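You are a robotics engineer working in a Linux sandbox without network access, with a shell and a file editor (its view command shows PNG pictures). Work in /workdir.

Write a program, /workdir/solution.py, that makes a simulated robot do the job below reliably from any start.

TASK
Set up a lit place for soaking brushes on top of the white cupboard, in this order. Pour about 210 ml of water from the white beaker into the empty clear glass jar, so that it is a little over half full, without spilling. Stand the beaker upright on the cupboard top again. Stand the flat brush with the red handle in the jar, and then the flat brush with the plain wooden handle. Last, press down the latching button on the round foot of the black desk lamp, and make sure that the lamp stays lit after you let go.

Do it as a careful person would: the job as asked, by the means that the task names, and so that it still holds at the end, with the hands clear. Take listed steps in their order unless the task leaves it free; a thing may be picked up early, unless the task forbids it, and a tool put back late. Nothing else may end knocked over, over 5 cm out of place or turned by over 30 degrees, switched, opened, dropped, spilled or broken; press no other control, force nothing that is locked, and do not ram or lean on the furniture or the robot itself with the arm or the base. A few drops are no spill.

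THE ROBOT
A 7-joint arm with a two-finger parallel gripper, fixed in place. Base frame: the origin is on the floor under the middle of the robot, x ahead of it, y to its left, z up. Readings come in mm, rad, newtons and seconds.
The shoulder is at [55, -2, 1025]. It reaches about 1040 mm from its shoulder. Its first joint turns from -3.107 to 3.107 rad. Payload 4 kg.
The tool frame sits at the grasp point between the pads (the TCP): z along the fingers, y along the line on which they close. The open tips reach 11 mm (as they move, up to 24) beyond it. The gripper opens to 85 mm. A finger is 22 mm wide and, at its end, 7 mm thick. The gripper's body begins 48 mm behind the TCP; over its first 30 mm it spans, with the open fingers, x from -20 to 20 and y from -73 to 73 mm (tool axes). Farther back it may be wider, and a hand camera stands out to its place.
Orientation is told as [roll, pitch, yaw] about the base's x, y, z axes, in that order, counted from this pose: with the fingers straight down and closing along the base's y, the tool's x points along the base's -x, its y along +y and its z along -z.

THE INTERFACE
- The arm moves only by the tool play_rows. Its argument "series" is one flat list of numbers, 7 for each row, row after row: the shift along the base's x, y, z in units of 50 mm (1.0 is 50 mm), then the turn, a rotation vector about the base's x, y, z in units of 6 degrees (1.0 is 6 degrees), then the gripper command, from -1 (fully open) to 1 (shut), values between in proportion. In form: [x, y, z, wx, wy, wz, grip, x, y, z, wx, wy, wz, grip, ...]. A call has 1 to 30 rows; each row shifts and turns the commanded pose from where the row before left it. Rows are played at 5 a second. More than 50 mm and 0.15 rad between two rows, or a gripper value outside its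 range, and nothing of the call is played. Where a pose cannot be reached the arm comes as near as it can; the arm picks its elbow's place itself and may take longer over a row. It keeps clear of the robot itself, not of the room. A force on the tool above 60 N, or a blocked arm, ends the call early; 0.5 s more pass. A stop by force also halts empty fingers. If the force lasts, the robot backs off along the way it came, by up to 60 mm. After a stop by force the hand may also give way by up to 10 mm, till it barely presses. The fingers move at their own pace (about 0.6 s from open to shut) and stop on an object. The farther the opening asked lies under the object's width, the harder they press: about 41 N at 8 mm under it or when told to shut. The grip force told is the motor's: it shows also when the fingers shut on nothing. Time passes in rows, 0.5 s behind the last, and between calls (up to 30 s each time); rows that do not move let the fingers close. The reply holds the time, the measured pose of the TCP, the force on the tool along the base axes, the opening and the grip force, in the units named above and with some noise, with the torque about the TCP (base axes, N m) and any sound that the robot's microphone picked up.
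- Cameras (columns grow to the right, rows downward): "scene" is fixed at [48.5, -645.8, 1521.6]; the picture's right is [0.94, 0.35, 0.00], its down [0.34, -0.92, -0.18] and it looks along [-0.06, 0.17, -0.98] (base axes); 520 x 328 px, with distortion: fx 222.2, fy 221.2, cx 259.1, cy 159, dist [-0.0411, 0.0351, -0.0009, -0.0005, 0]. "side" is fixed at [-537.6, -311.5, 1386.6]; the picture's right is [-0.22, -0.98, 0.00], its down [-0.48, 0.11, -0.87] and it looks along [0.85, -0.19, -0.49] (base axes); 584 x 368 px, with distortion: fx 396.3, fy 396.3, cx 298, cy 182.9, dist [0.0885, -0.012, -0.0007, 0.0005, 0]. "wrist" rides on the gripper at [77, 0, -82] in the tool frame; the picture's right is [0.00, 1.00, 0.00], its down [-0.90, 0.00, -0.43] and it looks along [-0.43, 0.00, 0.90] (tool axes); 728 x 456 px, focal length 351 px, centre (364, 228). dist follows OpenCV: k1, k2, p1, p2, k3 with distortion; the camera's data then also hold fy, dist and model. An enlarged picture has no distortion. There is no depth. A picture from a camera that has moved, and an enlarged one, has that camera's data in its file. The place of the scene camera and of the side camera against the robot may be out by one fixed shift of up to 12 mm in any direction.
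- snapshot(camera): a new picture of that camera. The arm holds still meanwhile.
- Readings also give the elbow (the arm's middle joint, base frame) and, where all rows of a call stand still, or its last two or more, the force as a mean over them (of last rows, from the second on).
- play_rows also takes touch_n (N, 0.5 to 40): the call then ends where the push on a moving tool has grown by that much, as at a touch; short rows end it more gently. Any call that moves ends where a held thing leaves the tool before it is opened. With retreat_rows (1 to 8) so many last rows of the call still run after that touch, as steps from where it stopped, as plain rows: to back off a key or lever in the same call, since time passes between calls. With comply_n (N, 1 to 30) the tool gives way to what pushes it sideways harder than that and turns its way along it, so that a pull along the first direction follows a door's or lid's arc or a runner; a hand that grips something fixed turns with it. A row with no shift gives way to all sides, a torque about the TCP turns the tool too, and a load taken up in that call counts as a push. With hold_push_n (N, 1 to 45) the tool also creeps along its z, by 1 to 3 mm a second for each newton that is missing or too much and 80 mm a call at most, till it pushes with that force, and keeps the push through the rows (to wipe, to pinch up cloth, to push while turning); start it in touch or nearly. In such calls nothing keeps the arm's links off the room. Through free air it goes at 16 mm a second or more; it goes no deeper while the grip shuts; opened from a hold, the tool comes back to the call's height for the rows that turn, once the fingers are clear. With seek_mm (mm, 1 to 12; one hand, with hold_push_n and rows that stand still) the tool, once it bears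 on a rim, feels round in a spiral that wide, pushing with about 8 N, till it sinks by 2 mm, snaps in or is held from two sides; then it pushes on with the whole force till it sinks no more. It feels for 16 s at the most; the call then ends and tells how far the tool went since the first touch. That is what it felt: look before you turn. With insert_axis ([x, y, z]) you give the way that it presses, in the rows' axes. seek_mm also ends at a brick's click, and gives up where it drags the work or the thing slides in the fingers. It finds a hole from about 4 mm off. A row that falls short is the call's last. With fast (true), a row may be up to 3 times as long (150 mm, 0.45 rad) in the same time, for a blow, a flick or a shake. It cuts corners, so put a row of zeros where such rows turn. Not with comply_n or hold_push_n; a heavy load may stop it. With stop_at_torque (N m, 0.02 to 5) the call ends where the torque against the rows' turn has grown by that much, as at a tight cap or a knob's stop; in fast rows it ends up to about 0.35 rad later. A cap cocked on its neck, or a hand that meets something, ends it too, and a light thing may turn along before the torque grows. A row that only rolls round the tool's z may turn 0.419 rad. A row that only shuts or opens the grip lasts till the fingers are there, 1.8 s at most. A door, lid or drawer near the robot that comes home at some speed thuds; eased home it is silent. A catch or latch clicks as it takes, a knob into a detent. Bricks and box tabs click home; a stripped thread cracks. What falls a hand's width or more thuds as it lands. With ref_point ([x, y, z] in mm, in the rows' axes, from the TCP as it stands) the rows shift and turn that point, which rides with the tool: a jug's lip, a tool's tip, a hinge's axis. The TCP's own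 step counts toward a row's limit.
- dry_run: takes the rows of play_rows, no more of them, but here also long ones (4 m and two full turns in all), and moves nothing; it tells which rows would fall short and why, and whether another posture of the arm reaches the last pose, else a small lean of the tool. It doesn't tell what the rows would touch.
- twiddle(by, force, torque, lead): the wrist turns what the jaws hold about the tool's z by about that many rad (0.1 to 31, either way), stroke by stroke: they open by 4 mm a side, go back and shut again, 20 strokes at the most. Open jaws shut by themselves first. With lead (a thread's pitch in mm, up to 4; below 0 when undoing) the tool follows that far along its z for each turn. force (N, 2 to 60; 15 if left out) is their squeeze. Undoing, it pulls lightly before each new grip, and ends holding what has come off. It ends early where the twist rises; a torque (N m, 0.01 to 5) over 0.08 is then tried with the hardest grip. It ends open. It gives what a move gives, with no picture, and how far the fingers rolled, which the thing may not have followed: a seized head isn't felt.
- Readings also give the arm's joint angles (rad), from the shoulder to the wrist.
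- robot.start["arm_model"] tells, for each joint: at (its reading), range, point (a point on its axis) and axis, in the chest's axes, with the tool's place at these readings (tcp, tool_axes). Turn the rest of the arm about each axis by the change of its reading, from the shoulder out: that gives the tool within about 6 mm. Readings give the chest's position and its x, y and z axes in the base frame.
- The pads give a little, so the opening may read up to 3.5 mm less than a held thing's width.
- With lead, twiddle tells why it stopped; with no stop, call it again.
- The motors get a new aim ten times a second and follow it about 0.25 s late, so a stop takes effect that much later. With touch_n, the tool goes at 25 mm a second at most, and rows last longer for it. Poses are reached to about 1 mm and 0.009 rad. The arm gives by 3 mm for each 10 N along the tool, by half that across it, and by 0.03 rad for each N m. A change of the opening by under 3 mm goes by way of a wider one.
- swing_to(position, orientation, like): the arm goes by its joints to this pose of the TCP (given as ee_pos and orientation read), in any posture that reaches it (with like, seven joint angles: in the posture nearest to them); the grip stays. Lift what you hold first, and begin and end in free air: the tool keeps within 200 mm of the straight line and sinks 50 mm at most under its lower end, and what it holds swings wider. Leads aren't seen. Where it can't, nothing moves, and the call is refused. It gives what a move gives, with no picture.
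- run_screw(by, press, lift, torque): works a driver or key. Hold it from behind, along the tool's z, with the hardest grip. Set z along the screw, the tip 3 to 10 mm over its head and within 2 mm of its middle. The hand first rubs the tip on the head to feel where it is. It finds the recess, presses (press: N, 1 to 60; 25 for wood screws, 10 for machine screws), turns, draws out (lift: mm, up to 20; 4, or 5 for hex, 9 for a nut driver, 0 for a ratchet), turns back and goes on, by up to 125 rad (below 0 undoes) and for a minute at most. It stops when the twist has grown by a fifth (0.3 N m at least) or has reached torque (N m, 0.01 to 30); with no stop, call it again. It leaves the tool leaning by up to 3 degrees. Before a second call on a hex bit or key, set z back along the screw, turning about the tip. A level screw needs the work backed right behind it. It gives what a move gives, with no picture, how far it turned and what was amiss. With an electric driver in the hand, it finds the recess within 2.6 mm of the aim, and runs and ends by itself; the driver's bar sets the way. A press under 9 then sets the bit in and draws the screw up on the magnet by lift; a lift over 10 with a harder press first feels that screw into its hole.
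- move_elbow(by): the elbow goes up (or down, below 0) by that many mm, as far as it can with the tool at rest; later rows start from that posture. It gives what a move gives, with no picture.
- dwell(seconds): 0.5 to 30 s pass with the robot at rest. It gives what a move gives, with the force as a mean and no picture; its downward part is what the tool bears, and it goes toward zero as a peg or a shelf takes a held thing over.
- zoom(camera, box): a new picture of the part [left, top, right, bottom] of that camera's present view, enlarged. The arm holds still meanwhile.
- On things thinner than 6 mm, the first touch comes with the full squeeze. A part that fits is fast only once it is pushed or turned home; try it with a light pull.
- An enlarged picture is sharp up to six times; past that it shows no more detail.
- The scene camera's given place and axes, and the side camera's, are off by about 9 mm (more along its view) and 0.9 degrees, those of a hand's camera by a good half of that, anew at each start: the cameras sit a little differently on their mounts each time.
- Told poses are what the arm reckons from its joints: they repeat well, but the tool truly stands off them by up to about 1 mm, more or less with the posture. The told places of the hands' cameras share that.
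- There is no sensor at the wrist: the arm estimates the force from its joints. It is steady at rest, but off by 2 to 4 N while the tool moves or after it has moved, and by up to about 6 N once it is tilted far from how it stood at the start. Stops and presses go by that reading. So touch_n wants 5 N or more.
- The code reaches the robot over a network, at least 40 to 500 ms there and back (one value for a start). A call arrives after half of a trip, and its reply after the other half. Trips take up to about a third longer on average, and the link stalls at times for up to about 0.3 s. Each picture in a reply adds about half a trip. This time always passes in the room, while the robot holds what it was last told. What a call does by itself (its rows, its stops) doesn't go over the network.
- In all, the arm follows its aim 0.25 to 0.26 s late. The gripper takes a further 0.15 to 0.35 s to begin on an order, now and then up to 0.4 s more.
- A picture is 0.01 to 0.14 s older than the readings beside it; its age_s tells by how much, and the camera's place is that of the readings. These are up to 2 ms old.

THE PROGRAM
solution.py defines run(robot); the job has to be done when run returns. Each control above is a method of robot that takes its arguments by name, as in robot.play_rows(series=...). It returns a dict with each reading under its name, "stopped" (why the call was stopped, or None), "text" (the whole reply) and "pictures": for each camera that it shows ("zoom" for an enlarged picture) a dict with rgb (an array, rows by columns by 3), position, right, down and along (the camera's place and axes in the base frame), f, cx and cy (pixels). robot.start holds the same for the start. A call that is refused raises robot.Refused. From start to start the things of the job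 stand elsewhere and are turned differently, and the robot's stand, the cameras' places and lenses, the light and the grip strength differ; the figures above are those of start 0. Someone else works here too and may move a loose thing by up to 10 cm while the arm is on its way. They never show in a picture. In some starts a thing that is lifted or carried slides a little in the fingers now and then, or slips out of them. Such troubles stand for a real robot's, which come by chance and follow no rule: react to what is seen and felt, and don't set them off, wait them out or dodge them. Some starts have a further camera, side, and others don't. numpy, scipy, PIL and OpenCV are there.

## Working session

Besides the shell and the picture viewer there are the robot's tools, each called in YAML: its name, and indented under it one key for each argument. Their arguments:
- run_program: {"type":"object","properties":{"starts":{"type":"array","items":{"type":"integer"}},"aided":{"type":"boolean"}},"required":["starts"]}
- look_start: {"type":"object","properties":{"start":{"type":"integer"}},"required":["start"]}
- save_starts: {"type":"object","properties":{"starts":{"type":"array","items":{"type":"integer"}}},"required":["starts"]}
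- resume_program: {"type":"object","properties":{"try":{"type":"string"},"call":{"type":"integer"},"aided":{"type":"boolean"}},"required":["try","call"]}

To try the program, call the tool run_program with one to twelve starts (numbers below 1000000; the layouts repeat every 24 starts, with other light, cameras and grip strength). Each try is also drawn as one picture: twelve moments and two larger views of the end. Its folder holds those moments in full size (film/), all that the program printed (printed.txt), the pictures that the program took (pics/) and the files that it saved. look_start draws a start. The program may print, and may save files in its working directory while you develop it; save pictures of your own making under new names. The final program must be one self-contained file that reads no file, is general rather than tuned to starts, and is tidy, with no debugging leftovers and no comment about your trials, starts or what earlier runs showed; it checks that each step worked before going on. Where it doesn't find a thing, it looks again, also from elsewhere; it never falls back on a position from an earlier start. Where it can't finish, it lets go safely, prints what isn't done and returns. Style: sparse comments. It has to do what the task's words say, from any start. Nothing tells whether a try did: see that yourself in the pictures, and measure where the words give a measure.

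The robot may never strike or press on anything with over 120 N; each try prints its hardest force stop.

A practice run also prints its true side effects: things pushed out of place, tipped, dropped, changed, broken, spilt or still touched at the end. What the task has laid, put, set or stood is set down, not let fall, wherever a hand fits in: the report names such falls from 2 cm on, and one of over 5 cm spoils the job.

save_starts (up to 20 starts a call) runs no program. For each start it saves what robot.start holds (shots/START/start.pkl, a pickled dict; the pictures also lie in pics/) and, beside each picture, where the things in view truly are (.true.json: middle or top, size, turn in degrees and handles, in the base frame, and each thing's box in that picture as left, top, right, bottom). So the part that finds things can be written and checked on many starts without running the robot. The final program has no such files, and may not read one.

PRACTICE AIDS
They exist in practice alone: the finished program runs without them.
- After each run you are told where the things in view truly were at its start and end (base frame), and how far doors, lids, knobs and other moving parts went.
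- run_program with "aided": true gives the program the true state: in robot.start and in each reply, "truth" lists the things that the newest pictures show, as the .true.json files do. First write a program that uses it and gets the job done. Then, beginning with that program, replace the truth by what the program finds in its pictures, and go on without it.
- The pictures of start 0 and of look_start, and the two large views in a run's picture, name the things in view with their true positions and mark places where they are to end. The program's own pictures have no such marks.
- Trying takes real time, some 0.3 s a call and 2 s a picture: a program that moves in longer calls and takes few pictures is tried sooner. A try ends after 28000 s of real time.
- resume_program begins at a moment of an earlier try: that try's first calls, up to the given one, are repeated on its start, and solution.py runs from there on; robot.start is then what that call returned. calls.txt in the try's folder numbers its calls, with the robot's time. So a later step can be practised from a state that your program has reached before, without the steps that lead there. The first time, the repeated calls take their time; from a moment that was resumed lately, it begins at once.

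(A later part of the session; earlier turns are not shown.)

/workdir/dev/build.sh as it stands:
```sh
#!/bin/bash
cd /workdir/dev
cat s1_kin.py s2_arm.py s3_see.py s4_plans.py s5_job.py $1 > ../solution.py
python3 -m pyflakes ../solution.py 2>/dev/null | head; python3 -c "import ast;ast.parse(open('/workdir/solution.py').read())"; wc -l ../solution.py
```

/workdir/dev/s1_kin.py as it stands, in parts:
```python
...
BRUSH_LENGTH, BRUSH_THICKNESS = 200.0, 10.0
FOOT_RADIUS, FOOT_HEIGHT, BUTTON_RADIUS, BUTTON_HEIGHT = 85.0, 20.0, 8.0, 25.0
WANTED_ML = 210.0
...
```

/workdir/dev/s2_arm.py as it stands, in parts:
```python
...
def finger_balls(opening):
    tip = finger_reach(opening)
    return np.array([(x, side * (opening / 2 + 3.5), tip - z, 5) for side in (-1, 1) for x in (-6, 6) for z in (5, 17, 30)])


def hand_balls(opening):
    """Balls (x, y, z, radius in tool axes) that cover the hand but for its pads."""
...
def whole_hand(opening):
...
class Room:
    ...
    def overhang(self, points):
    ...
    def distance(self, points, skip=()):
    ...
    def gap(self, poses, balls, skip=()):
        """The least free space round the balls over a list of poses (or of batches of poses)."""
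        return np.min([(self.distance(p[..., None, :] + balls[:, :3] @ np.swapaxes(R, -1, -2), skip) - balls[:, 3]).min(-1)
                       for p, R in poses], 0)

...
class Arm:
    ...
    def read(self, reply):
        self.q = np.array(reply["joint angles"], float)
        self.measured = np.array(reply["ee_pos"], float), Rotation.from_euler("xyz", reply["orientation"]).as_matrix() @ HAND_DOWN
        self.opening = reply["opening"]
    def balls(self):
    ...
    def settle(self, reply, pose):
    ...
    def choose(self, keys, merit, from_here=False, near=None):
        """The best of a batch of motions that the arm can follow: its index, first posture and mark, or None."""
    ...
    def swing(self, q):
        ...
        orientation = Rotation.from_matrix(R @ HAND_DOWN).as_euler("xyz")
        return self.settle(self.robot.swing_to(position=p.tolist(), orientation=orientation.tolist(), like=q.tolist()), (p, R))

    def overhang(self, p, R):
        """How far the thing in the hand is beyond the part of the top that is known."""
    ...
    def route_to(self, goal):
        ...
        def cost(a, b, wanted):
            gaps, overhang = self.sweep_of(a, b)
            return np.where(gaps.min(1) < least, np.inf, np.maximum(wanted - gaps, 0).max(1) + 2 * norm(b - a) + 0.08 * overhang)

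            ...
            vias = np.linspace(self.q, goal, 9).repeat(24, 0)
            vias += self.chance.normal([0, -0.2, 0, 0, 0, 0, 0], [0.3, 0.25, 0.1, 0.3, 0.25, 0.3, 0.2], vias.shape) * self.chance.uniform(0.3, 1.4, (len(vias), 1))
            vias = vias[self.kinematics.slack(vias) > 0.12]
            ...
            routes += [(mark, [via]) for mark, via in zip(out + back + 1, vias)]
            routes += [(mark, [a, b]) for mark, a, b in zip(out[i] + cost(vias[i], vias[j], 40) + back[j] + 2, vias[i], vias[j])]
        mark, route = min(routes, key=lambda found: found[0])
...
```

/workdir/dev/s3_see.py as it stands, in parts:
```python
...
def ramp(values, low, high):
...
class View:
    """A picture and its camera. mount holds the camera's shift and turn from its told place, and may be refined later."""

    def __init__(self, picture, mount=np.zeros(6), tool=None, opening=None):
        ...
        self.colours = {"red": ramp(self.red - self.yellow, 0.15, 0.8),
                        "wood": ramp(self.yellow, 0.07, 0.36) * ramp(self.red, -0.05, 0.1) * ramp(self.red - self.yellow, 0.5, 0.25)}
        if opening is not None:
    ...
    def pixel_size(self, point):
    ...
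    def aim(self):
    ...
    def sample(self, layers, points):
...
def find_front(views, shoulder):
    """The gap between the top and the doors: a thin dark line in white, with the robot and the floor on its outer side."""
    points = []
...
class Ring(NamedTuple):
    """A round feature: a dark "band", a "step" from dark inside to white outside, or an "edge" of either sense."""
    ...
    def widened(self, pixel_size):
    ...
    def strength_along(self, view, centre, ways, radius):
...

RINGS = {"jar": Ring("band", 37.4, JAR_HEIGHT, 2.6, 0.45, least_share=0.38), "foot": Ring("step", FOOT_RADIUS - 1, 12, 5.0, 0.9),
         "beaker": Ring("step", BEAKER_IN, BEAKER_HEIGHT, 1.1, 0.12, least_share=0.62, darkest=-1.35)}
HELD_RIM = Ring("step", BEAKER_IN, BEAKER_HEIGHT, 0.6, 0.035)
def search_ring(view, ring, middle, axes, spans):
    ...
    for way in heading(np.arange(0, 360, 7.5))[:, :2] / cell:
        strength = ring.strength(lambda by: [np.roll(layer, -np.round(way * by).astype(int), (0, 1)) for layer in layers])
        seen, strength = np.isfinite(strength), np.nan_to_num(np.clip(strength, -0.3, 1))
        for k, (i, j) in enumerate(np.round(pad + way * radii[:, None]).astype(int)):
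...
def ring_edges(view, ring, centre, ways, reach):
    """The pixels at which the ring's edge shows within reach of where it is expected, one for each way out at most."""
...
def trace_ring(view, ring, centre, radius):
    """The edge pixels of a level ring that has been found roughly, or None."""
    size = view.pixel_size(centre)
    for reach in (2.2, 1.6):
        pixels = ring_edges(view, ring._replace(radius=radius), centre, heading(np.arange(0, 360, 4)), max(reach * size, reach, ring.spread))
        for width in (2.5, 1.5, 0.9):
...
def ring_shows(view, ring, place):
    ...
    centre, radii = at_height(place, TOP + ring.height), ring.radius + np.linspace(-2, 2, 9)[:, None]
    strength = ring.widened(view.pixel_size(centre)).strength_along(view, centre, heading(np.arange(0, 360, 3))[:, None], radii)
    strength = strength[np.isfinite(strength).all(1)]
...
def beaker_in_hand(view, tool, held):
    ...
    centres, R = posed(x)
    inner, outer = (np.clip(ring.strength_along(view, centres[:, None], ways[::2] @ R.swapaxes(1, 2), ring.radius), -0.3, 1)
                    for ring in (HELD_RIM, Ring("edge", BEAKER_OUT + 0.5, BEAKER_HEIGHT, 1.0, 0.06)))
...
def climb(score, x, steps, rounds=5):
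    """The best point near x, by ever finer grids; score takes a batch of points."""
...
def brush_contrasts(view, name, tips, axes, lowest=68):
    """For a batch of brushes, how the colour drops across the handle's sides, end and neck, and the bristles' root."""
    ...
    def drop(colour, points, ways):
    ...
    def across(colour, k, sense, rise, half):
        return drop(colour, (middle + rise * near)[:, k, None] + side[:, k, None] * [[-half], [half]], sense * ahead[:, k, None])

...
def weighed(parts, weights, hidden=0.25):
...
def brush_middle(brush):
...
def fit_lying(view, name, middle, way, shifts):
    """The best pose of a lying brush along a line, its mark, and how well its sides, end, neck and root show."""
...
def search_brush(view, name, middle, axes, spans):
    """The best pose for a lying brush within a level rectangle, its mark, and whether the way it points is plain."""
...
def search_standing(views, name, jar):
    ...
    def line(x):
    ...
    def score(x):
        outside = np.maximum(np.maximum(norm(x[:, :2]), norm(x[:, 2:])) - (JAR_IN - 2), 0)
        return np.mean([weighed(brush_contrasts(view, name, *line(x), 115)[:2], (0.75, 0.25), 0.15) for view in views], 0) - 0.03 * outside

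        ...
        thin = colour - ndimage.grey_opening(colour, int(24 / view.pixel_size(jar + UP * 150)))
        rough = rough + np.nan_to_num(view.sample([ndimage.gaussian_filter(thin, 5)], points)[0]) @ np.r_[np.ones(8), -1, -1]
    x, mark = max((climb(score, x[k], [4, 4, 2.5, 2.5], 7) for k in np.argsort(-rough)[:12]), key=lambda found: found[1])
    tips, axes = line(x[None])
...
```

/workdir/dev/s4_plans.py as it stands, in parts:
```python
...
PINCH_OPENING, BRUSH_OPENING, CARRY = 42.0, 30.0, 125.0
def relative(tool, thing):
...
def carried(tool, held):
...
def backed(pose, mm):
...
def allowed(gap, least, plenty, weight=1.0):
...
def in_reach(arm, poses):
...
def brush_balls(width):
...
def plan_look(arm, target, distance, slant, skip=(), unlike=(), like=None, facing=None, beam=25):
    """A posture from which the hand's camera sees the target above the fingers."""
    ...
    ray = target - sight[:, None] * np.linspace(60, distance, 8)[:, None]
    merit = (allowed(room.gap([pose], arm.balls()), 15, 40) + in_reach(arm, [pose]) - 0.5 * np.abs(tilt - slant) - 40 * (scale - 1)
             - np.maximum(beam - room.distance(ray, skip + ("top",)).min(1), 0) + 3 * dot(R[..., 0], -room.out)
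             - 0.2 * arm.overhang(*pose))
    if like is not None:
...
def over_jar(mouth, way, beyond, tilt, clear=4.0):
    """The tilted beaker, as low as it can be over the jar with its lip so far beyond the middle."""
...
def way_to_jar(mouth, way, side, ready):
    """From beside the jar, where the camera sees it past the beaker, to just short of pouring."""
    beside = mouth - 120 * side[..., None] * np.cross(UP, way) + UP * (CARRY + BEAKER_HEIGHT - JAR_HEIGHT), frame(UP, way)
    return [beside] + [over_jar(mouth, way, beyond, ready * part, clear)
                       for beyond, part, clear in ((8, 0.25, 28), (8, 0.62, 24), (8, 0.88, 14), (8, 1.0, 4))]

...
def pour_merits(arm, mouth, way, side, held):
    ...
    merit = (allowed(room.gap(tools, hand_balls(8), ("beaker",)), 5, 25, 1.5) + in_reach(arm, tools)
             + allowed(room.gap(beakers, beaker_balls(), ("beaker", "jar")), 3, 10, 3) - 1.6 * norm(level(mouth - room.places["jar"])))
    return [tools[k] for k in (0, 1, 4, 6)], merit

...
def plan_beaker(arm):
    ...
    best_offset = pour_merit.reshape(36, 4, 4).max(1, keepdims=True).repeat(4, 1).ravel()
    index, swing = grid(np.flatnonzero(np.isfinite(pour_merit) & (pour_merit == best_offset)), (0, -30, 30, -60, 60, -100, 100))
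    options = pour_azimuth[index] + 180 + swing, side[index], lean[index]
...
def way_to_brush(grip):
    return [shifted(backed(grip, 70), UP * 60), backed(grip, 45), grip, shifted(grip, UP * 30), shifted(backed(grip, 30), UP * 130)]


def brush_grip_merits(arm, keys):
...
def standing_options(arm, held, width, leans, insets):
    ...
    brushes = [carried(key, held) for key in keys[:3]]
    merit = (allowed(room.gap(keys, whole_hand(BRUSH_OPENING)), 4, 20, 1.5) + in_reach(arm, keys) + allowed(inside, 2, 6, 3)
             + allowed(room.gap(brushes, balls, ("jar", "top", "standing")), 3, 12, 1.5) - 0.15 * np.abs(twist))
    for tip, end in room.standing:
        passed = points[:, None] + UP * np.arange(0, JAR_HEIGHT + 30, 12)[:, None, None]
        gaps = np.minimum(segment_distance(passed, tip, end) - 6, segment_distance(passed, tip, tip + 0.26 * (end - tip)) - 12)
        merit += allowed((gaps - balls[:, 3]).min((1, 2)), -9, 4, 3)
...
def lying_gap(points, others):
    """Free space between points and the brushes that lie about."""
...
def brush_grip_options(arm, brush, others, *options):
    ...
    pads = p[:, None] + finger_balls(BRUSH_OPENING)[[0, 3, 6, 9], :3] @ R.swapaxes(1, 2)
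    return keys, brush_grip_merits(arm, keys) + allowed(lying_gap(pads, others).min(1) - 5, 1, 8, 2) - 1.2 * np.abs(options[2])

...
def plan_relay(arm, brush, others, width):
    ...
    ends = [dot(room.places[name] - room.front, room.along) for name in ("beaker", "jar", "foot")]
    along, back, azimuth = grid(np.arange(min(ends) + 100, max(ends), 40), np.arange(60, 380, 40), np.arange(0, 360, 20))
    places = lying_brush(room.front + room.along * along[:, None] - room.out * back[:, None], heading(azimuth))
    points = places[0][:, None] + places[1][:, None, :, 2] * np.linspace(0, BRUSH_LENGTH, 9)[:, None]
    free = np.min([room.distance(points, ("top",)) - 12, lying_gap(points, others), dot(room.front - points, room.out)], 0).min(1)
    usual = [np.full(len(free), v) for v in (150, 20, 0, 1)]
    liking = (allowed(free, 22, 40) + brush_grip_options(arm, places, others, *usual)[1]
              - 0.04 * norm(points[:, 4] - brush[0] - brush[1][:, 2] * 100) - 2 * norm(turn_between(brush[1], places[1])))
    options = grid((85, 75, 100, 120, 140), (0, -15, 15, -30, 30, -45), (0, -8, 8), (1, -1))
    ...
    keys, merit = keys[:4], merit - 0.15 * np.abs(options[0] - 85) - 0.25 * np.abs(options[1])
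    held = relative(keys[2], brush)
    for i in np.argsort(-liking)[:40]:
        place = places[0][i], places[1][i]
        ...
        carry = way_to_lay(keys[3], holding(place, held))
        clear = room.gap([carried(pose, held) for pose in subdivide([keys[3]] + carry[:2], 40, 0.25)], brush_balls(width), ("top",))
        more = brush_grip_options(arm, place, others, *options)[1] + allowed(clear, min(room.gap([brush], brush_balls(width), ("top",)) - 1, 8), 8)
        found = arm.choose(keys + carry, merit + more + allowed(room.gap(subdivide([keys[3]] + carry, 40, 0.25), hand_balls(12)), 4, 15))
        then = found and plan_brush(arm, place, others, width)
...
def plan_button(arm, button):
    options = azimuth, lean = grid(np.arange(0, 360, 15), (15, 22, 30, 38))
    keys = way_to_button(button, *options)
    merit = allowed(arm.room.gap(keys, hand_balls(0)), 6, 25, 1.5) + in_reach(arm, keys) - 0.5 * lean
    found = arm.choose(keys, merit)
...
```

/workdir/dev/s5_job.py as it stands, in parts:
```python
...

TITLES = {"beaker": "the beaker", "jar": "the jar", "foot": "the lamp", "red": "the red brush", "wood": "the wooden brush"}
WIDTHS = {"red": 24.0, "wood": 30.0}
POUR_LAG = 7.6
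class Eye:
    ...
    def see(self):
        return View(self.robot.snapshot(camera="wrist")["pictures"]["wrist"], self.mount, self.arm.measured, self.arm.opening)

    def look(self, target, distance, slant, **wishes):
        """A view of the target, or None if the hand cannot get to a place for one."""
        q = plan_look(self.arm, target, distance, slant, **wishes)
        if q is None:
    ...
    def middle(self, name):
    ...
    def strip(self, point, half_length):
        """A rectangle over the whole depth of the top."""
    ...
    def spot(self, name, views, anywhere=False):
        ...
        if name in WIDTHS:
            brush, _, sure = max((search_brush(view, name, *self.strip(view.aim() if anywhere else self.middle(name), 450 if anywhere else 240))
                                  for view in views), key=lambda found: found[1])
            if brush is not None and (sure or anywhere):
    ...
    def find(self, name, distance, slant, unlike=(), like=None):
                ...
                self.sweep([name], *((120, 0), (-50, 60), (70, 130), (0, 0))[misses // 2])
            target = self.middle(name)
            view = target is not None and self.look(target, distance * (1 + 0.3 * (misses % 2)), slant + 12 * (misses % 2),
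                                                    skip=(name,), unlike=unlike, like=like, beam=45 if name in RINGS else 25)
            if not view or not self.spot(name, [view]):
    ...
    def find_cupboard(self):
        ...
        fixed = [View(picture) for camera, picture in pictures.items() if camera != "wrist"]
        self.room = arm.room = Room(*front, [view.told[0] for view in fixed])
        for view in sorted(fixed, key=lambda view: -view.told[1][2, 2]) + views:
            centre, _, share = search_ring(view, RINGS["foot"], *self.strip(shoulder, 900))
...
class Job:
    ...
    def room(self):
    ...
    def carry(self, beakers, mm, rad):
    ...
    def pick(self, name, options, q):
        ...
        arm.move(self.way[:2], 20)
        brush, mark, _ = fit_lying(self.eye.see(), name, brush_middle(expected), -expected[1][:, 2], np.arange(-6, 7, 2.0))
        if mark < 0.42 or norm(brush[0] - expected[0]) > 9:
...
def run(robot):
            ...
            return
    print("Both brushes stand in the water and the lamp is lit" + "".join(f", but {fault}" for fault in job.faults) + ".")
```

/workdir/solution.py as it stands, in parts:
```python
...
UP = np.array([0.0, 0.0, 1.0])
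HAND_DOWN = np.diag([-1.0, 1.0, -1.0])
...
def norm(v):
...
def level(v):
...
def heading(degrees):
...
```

```bash
cd /workdir/dev; python3 - <<'E'
def sub(f, a, b, n=1):
    s=open(f).read(); assert s.count(a)==n, (f,a,s.count(a)); open(f,'w').write(s.replace(a,b))
f='s2_arm.py'
sub(f,'''    return np.array([(x, side * (opening / 2 + 3.5), tip - z, 5) for side in (-1, 1) for x in (-6, 6) for z in (5, 17, 30)])''',
'''    return np.array([(x, side * (opening / 2 + 3.5), tip - z, 5)
                     for side in (-1, 1) for x in (-6, 6) for z in (5, 17, 30)])''')
sub(f,'''        return np.min([(self.distance(p[..., None, :] + balls[:, :3] @ np.swapaxes(R, -1, -2), skip) - balls[:, 3]).min(-1)
                       for p, R in poses], 0)''',
'''        centres = (p[..., None, :] + balls[:, :3] @ np.swapaxes(R, -1, -2) for p, R in poses)
        return np.min([(self.distance(points, skip) - balls[:, 3]).min(-1) for points in centres], 0)''')
sub(f,'''        self.measured = np.array(reply["ee_pos"], float), Rotation.from_euler("xyz", reply["orientation"]).as_matrix() @ HAND_DOWN''',
'''        self.measured = (np.array(reply["ee_pos"], float),
                         Rotation.from_euler("xyz", reply["orientation"]).as_matrix() @ HAND_DOWN)''')
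sub(f,'''        return self.settle(self.robot.swing_to(position=p.tolist(), orientation=orientation.tolist(), like=q.tolist()), (p, R))''',
'''        reply = self.robot.swing_to(position=p.tolist(), orientation=orientation.tolist(), like=q.tolist())
        return self.settle(reply, (p, R))''')
sub(f,'''            return np.where(gaps.min(1) < least, np.inf, np.maximum(wanted - gaps, 0).max(1) + 2 * norm(b - a) + 0.08 * overhang)''',
'''            total = np.maximum(wanted - gaps, 0).max(1) + 2 * norm(b - a) + 0.08 * overhang
            return np.where(gaps.min(1) < least, np.inf, total)''')
sub(f,'''            vias += self.chance.normal([0, -0.2, 0, 0, 0, 0, 0], [0.3, 0.25, 0.1, 0.3, 0.25, 0.3, 0.2], vias.shape) * self.chance.uniform(0.3, 1.4, (len(vias), 1))''',
'''            scatter = self.chance.normal([0, -0.2, 0, 0, 0, 0, 0], [0.3, 0.25, 0.1, 0.3, 0.25, 0.3, 0.2], vias.shape)
            vias += scatter * self.chance.uniform(0.3, 1.4, (len(vias), 1))''')
sub(f,'''            routes += [(mark, [a, b]) for mark, a, b in zip(out[i] + cost(vias[i], vias[j], 40) + back[j] + 2, vias[i], vias[j])]''',
'''            marks = out[i] + cost(vias[i], vias[j], 40) + back[j] + 2
            routes += [(mark, [a, b]) for mark, a, b in zip(marks, vias[i], vias[j])]''')
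f='s3_see.py'
sub(f,'''A picture and its camera. mount holds the camera's shift and turn from its told place, and may be refined later.''',
'''A picture and its camera. mount, the camera's shift and turn from its told place, may be refined later.''')
sub(f,'''                        "wood": ramp(self.yellow, 0.07, 0.36) * ramp(self.red, -0.05, 0.1) * ramp(self.red - self.yellow, 0.5, 0.25)}''',
'''                        "wood": (ramp(self.yellow, 0.07, 0.36) * ramp(self.red, -0.05, 0.1)
                                 * ramp(self.red - self.yellow, 0.5, 0.25))}''')
sub(f,'''The gap between the top and the doors: a thin dark line in white, with the robot and the floor on its outer side.''',
'''The gap between the top and the doors: a thin dark line in white, with the floor on its outer side.''')
sub(f,'''least_share=0.38), "foot": Ring(''','''least_share=0.38),
         "foot": Ring(''')
sub(f,'''        strength = ring.strength(lambda by: [np.roll(layer, -np.round(way * by).astype(int), (0, 1)) for layer in layers])''',
'''        strength = ring.strength(
            lambda by: [np.roll(layer, -np.round(way * by).astype(int), (0, 1)) for layer in layers])''')
sub(f,'''    size = view.pixel_size(centre)
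    for reach in (2.2, 1.6):
        pixels = ring_edges(view, ring._replace(radius=radius), centre, heading(np.arange(0, 360, 4)), max(reach * size, reach, ring.spread))''',
'''    size, ways = view.pixel_size(centre), heading(np.arange(0, 360, 4))
    for reach in (2.2, 1.6):
        pixels = ring_edges(view, ring._replace(radius=radius), centre, ways, max(reach * size, reach, ring.spread))''')
sub(f,'''    strength = ring.widened(view.pixel_size(centre)).strength_along(view, centre, heading(np.arange(0, 360, 3))[:, None], radii)''',
'''    ways = heading(np.arange(0, 360, 3))[:, None]
    strength = ring.widened(view.pixel_size(centre)).strength_along(view, centre, ways, radii)''')
sub(f,'''    inner, outer = (np.clip(ring.strength_along(view, centres[:, None], ways[::2] @ R.swapaxes(1, 2), ring.radius), -0.3, 1)''',
'''    spokes = ways[::2] @ R.swapaxes(1, 2)
    inner, outer = (np.clip(ring.strength_along(view, centres[:, None], spokes, ring.radius), -0.3, 1)''')
sub(f,'''        return drop(colour, (middle + rise * near)[:, k, None] + side[:, k, None] * [[-half], [half]], sense * ahead[:, k, None])''',
'''        points = (middle + rise * near)[:, k, None] + side[:, k, None] * [[-half], [half]]
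        return drop(colour, points, sense * ahead[:, k, None])''')
sub(f,'''        return np.mean([weighed(brush_contrasts(view, name, *line(x), 115)[:2], (0.75, 0.25), 0.15) for view in views], 0) - 0.03 * outside''',
'''        marks = [weighed(brush_contrasts(view, name, *line(x), 115)[:2], (0.75, 0.25), 0.15) for view in views]
        return np.mean(marks, 0) - 0.03 * outside''')
sub(f,'''        rough = rough + np.nan_to_num(view.sample([ndimage.gaussian_filter(thin, 5)], points)[0]) @ np.r_[np.ones(8), -1, -1]
    x, mark = max((climb(score, x[k], [4, 4, 2.5, 2.5], 7) for k in np.argsort(-rough)[:12]), key=lambda found: found[1])''',
'''        along = np.nan_to_num(view.sample([ndimage.gaussian_filter(thin, 5)], points)[0])
        rough = rough + along @ np.r_[np.ones(8), -1, -1]
    fits = [climb(score, x[k], [4, 4, 2.5, 2.5], 7) for k in np.argsort(-rough)[:12]]
    x, mark = max(fits, key=lambda fit: fit[1])''')
f='s4_plans.py'
sub(f,'''    merit = (allowed(room.gap([pose], arm.balls()), 15, 40) + in_reach(arm, [pose]) - 0.5 * np.abs(tilt - slant) - 40 * (scale - 1)
             - np.maximum(beam - room.distance(ray, skip + ("top",)).min(1), 0) + 3 * dot(R[..., 0], -room.out)
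             - 0.2 * arm.overhang(*pose))''',
'''    merit = (allowed(room.gap([pose], arm.balls()), 15, 40) + in_reach(arm, [pose]) - 0.5 * np.abs(tilt - slant)
             - 40 * (scale - 1) - np.maximum(beam - room.distance(ray, skip + ("top",)).min(1), 0)
             + 3 * dot(R[..., 0], -room.out) - 0.2 * arm.overhang(*pose))''')
sub(f,'''    beside = mouth - 120 * side[..., None] * np.cross(UP, way) + UP * (CARRY + BEAKER_HEIGHT - JAR_HEIGHT), frame(UP, way)
    return [beside] + [over_jar(mouth, way, beyond, ready * part, clear)
                       for beyond, part, clear in ((8, 0.25, 28), (8, 0.62, 24), (8, 0.88, 14), (8, 1.0, 4))]''',
'''    beside = mouth - 120 * side[..., None] * np.cross(UP, way) + UP * (CARRY + BEAKER_HEIGHT - JAR_HEIGHT)
    return [(beside, frame(UP, way))] + [over_jar(mouth, way, 8, ready * part, clear)
                                         for part, clear in ((0.25, 28), (0.62, 24), (0.88, 14), (1.0, 4))]''')
sub(f,'''("beaker", "jar")), 3, 10, 3) - 1.6 * norm(level(mouth - room.places["jar"])))''','''("beaker", "jar")), 3, 10, 3)
             - 1.6 * norm(level(mouth - room.places["jar"])))''')
sub(f,'''    index, swing = grid(np.flatnonzero(np.isfinite(pour_merit) & (pour_merit == best_offset)), (0, -30, 30, -60, 60, -100, 100))''',
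'''    possible = np.flatnonzero(np.isfinite(pour_merit) & (pour_merit == best_offset))
    index, swing = grid(possible, (0, -30, 30, -60, 60, -100, 100))''')
sub(f,'''grip, shifted(grip, UP * 30), shifted(backed(grip, 30), UP * 130)]''','''grip,
            shifted(grip, UP * 30), shifted(backed(grip, 30), UP * 130)]''')
sub(f,'''    merit = (allowed(room.gap(keys, whole_hand(BRUSH_OPENING)), 4, 20, 1.5) + in_reach(arm, keys) + allowed(inside, 2, 6, 3)
             + allowed(room.gap(brushes, balls, ("jar", "top", "standing")), 3, 12, 1.5) - 0.15 * np.abs(twist))''',
'''    merit = (allowed(room.gap(keys, whole_hand(BRUSH_OPENING)), 4, 20, 1.5) + in_reach(arm, keys)
             + allowed(room.gap(brushes, balls, ("jar", "top", "standing")), 3, 12, 1.5)
             + allowed(inside, 2, 6, 3) - 0.15 * np.abs(twist))''')
sub(f,'''        gaps = np.minimum(segment_distance(passed, tip, end) - 6, segment_distance(passed, tip, tip + 0.26 * (end - tip)) - 12)''',
'''        neck = tip + 0.26 * (end - tip)
        gaps = np.minimum(segment_distance(passed, tip, end) - 6, segment_distance(passed, tip, neck) - 12)''')
sub(f,'''    return keys, brush_grip_merits(arm, keys) + allowed(lying_gap(pads, others).min(1) - 5, 1, 8, 2) - 1.2 * np.abs(options[2])''',
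'''    beside = allowed(lying_gap(pads, others).min(1) - 5, 1, 8, 2)
    return keys, brush_grip_merits(arm, keys) + beside - 1.2 * np.abs(options[2])''')
sub(f,'''    room = arm.room
    ends = [dot''','''    room, balls = arm.room, brush_balls(width)
    ends = [dot''')
sub(f,'''np.arange(60, 380, 40), np.arange(0, 360, 20))''','''np.arange(60, 380, 40),
                                np.arange(0, 360, 20))''')
sub(f,'''lying_gap(points, others), dot(room.front - points, room.out)], 0).min(1)''','''lying_gap(points, others),
                   dot(room.front - points, room.out)], 0).min(1)''')
sub(f,'''norm(points[:, 4] - brush[0] - brush[1][:, 2] * 100)''','''norm(points[:, 4] - brush_middle(brush))''')
sub(f,'''    held = relative(keys[2], brush)
    for i in''','''    held, least = relative(keys[2], brush), min(room.gap([brush], balls, ("top",)) - 1, 8)
    for i in''')
sub(f,'''        clear = room.gap([carried(pose, held) for pose in subdivide([keys[3]] + carry[:2], 40, 0.25)], brush_balls(width), ("top",))
        more = brush_grip_options(arm, place, others, *options)[1] + allowed(clear, min(room.gap([brush], brush_balls(width), ("top",)) - 1, 8), 8)
        found = arm.choose(keys + carry, merit + more + allowed(room.gap(subdivide([keys[3]] + carry, 40, 0.25), hand_balls(12)), 4, 15))''',
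'''        aloft = [carried(pose, held) for pose in subdivide([keys[3]] + carry[:2], 40, 0.25)]
        more = (brush_grip_options(arm, place, others, *options)[1]
                + allowed(room.gap(aloft, balls, ("top",)), least, 8)
                + allowed(room.gap(subdivide([keys[3]] + carry, 40, 0.25), hand_balls(12)), 4, 15))
        found = arm.choose(keys + carry, merit + more)''')
f='s5_job.py'
sub(f,'''"foot": "the lamp", "red"''','''"foot": "the lamp",
          "red"''')
sub(f,'''        return View(self.robot.snapshot(camera="wrist")["pictures"]["wrist"], self.mount, self.arm.measured, self.arm.opening)''',
'''        picture = self.robot.snapshot(camera="wrist")["pictures"]["wrist"]
        return View(picture, self.mount, self.arm.measured, self.arm.opening)''')
sub(f,'''            brush, _, sure = max((search_brush(view, name, *self.strip(view.aim() if anywhere else self.middle(name), 450 if anywhere else 240))
                                  for view in views), key=lambda found: found[1])''',
'''            areas = [self.strip(view.aim(), 450) if anywhere else self.strip(self.middle(name), 240) for view in views]
            brush, _, sure = max((search_brush(view, name, *area) for view, area in zip(views, areas)),
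                                 key=lambda found: found[1])''')
sub(f,'''            target = self.middle(name)
            view = target is not None and self.look(target, distance * (1 + 0.3 * (misses % 2)), slant + 12 * (misses % 2),
                                                    skip=(name,), unlike=unlike, like=like, beam=45 if name in RINGS else 25)''',
'''            target, wider = self.middle(name), misses % 2
            view = target is not None and self.look(target, distance * (1 + 0.3 * wider), slant + 12 * wider, (name,),
                                                    unlike, like, beam=45 if name in RINGS else 25)''')
sub(f,'''    def look(self, target, distance, slant, **wishes):''','''    def look(self, *place, **wishes):''')
sub(f,'''plan_look(self.arm, target, distance, slant, **wishes)''','''plan_look(self.arm, *place, **wishes)''')
sub(f,'''"""A view of the target, or None if the hand cannot get to a place for one."""''','''"""A view as plan_look is asked for it, or None if the hand cannot get there."""''')
sub(f,'''        brush, mark, _ = fit_lying(self.eye.see(), name, brush_middle(expected), -expected[1][:, 2], np.arange(-6, 7, 2.0))''',
'''        line = brush_middle(expected), -expected[1][:, 2]
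        brush, mark, _ = fit_lying(self.eye.see(), name, *line, np.arange(-6, 7, 2.0))''')
sub(f,'''    print("Both brushes stand in the water and the lamp is lit" + "".join(f", but {fault}" for fault in job.faults) + ".")''',
'''    print(", but ".join(["Both brushes stand in the water and the lamp is lit", *job.faults]) + ".")''')
E
./build.sh; awk 'length>120 {print FILENAME":"FNR":"$0}' s[1-5]_*.py; python3 - <<'E'
import ast,collections
t=ast.parse(open('/workdir/solution.py').read())
names=collections.Counter()
for n in ast.walk(t):
    if isinstance(n,ast.Name) and isinstance(n.ctx,ast.Load): names[n.id]+=1
    if isinstance(n,ast.Attribute) and isinstance(n.ctx,ast.Load): names[n.attr]+=1
for n in ast.walk(t):
    if isinstance(n,(ast.FunctionDef,ast.ClassDef)) and not names[n.name]: print('unused def',n.name)
    if isinstance(n,ast.Name) and isinstance(n.ctx,ast.Store) and not names[n.id]: print('unused var',n.id,n.lineno)
    if isinstance(n,ast.Attribute) and isinstance(n.ctx,ast.Store) and not names[n.attr]: print('unused attr',n.attr,n.lineno)
    if isinstance(n,ast.alias) and not names[n.asname or n.name]: print('unused import',n.name)
for fn in ast.walk(t):
    if isinstance(fn,ast.FunctionDef):
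        loads={n.id for n in ast.walk(fn) if isinstance(n,ast.Name) and isinstance(n.ctx,ast.Load)}
        for n in ast.walk(fn):
            if isinstance(n,ast.Name) and isinstance(n.ctx,ast.Store) and n.id not in loads and n.id!='_': print('unused local',fn.name,n.id)
        for a in fn.args.args:
            if a.arg not in loads and a.arg not in('_','self'): print('unused arg',fn.name,a.arg)
E
```

```text
1737 ../solution.py
unused def run
unused def __init__
unused def __init__
unused def __init__
unused def __init__
unused def __init__
unused def __init__
unused var FOOT_HEIGHT 20
unused var _ 699
unused var _ 518
unused var _ 1263
unused var _ 1427
unused var _ 1493
unused var _ 1569
unused var _ 1652
unused var _ 179
unused var _ 179
unused var _ 372
unused var _ 379
unused var _ 1236
unused var _ 1458
unused var _ 1592
unused var _ 1699
unused var _ 1727
unused var _ 554
unused var _ 781
unused var _ 781
unused var _ 1224
unused var _ 1292
unused var _ 643
unused var _ 1731
unused local plan_button azimuth
```

```bash
cd /workdir/dev; sed -i 's/FOOT_RADIUS, FOOT_HEIGHT, BUTTON_RADIUS, BUTTON_HEIGHT = 85.0, 20.0, 8.0, 25.0/FOOT_RADIUS, BUTTON_RADIUS, BUTTON_HEIGHT = 85.0, 8.0, 25.0/' s1_kin.py; python3 - <<'E'
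f='s4_plans.py'; s=open(f).read()
s=s.replace("options = azimuth, lean = grid(np.arange(0, 360, 15), (15, 22, 30, 38))","options = grid(np.arange(0, 360, 15), (15, 22, 30, 38))").replace("in_reach(arm, keys) - 0.5 * lean","in_reach(arm, keys) - 0.5 * options[1]")
open(f,'w').write(s)
E
tail -8 s4_plans.py; ./build.sh trace.py
```

```text
def plan_button(arm, button):
    options = grid(np.arange(0, 360, 15), (15, 22, 30, 38))
    keys = way_to_button(button, *options)
    merit = allowed(arm.room.gap(keys, hand_balls(0)), 6, 25, 1.5) + in_reach(arm, keys) - 0.5 * options[1]
    found = arm.choose(keys, merit)
    return found and ([v[found[0]] for v in options], *found[1:])
1808 ../solution.py
```

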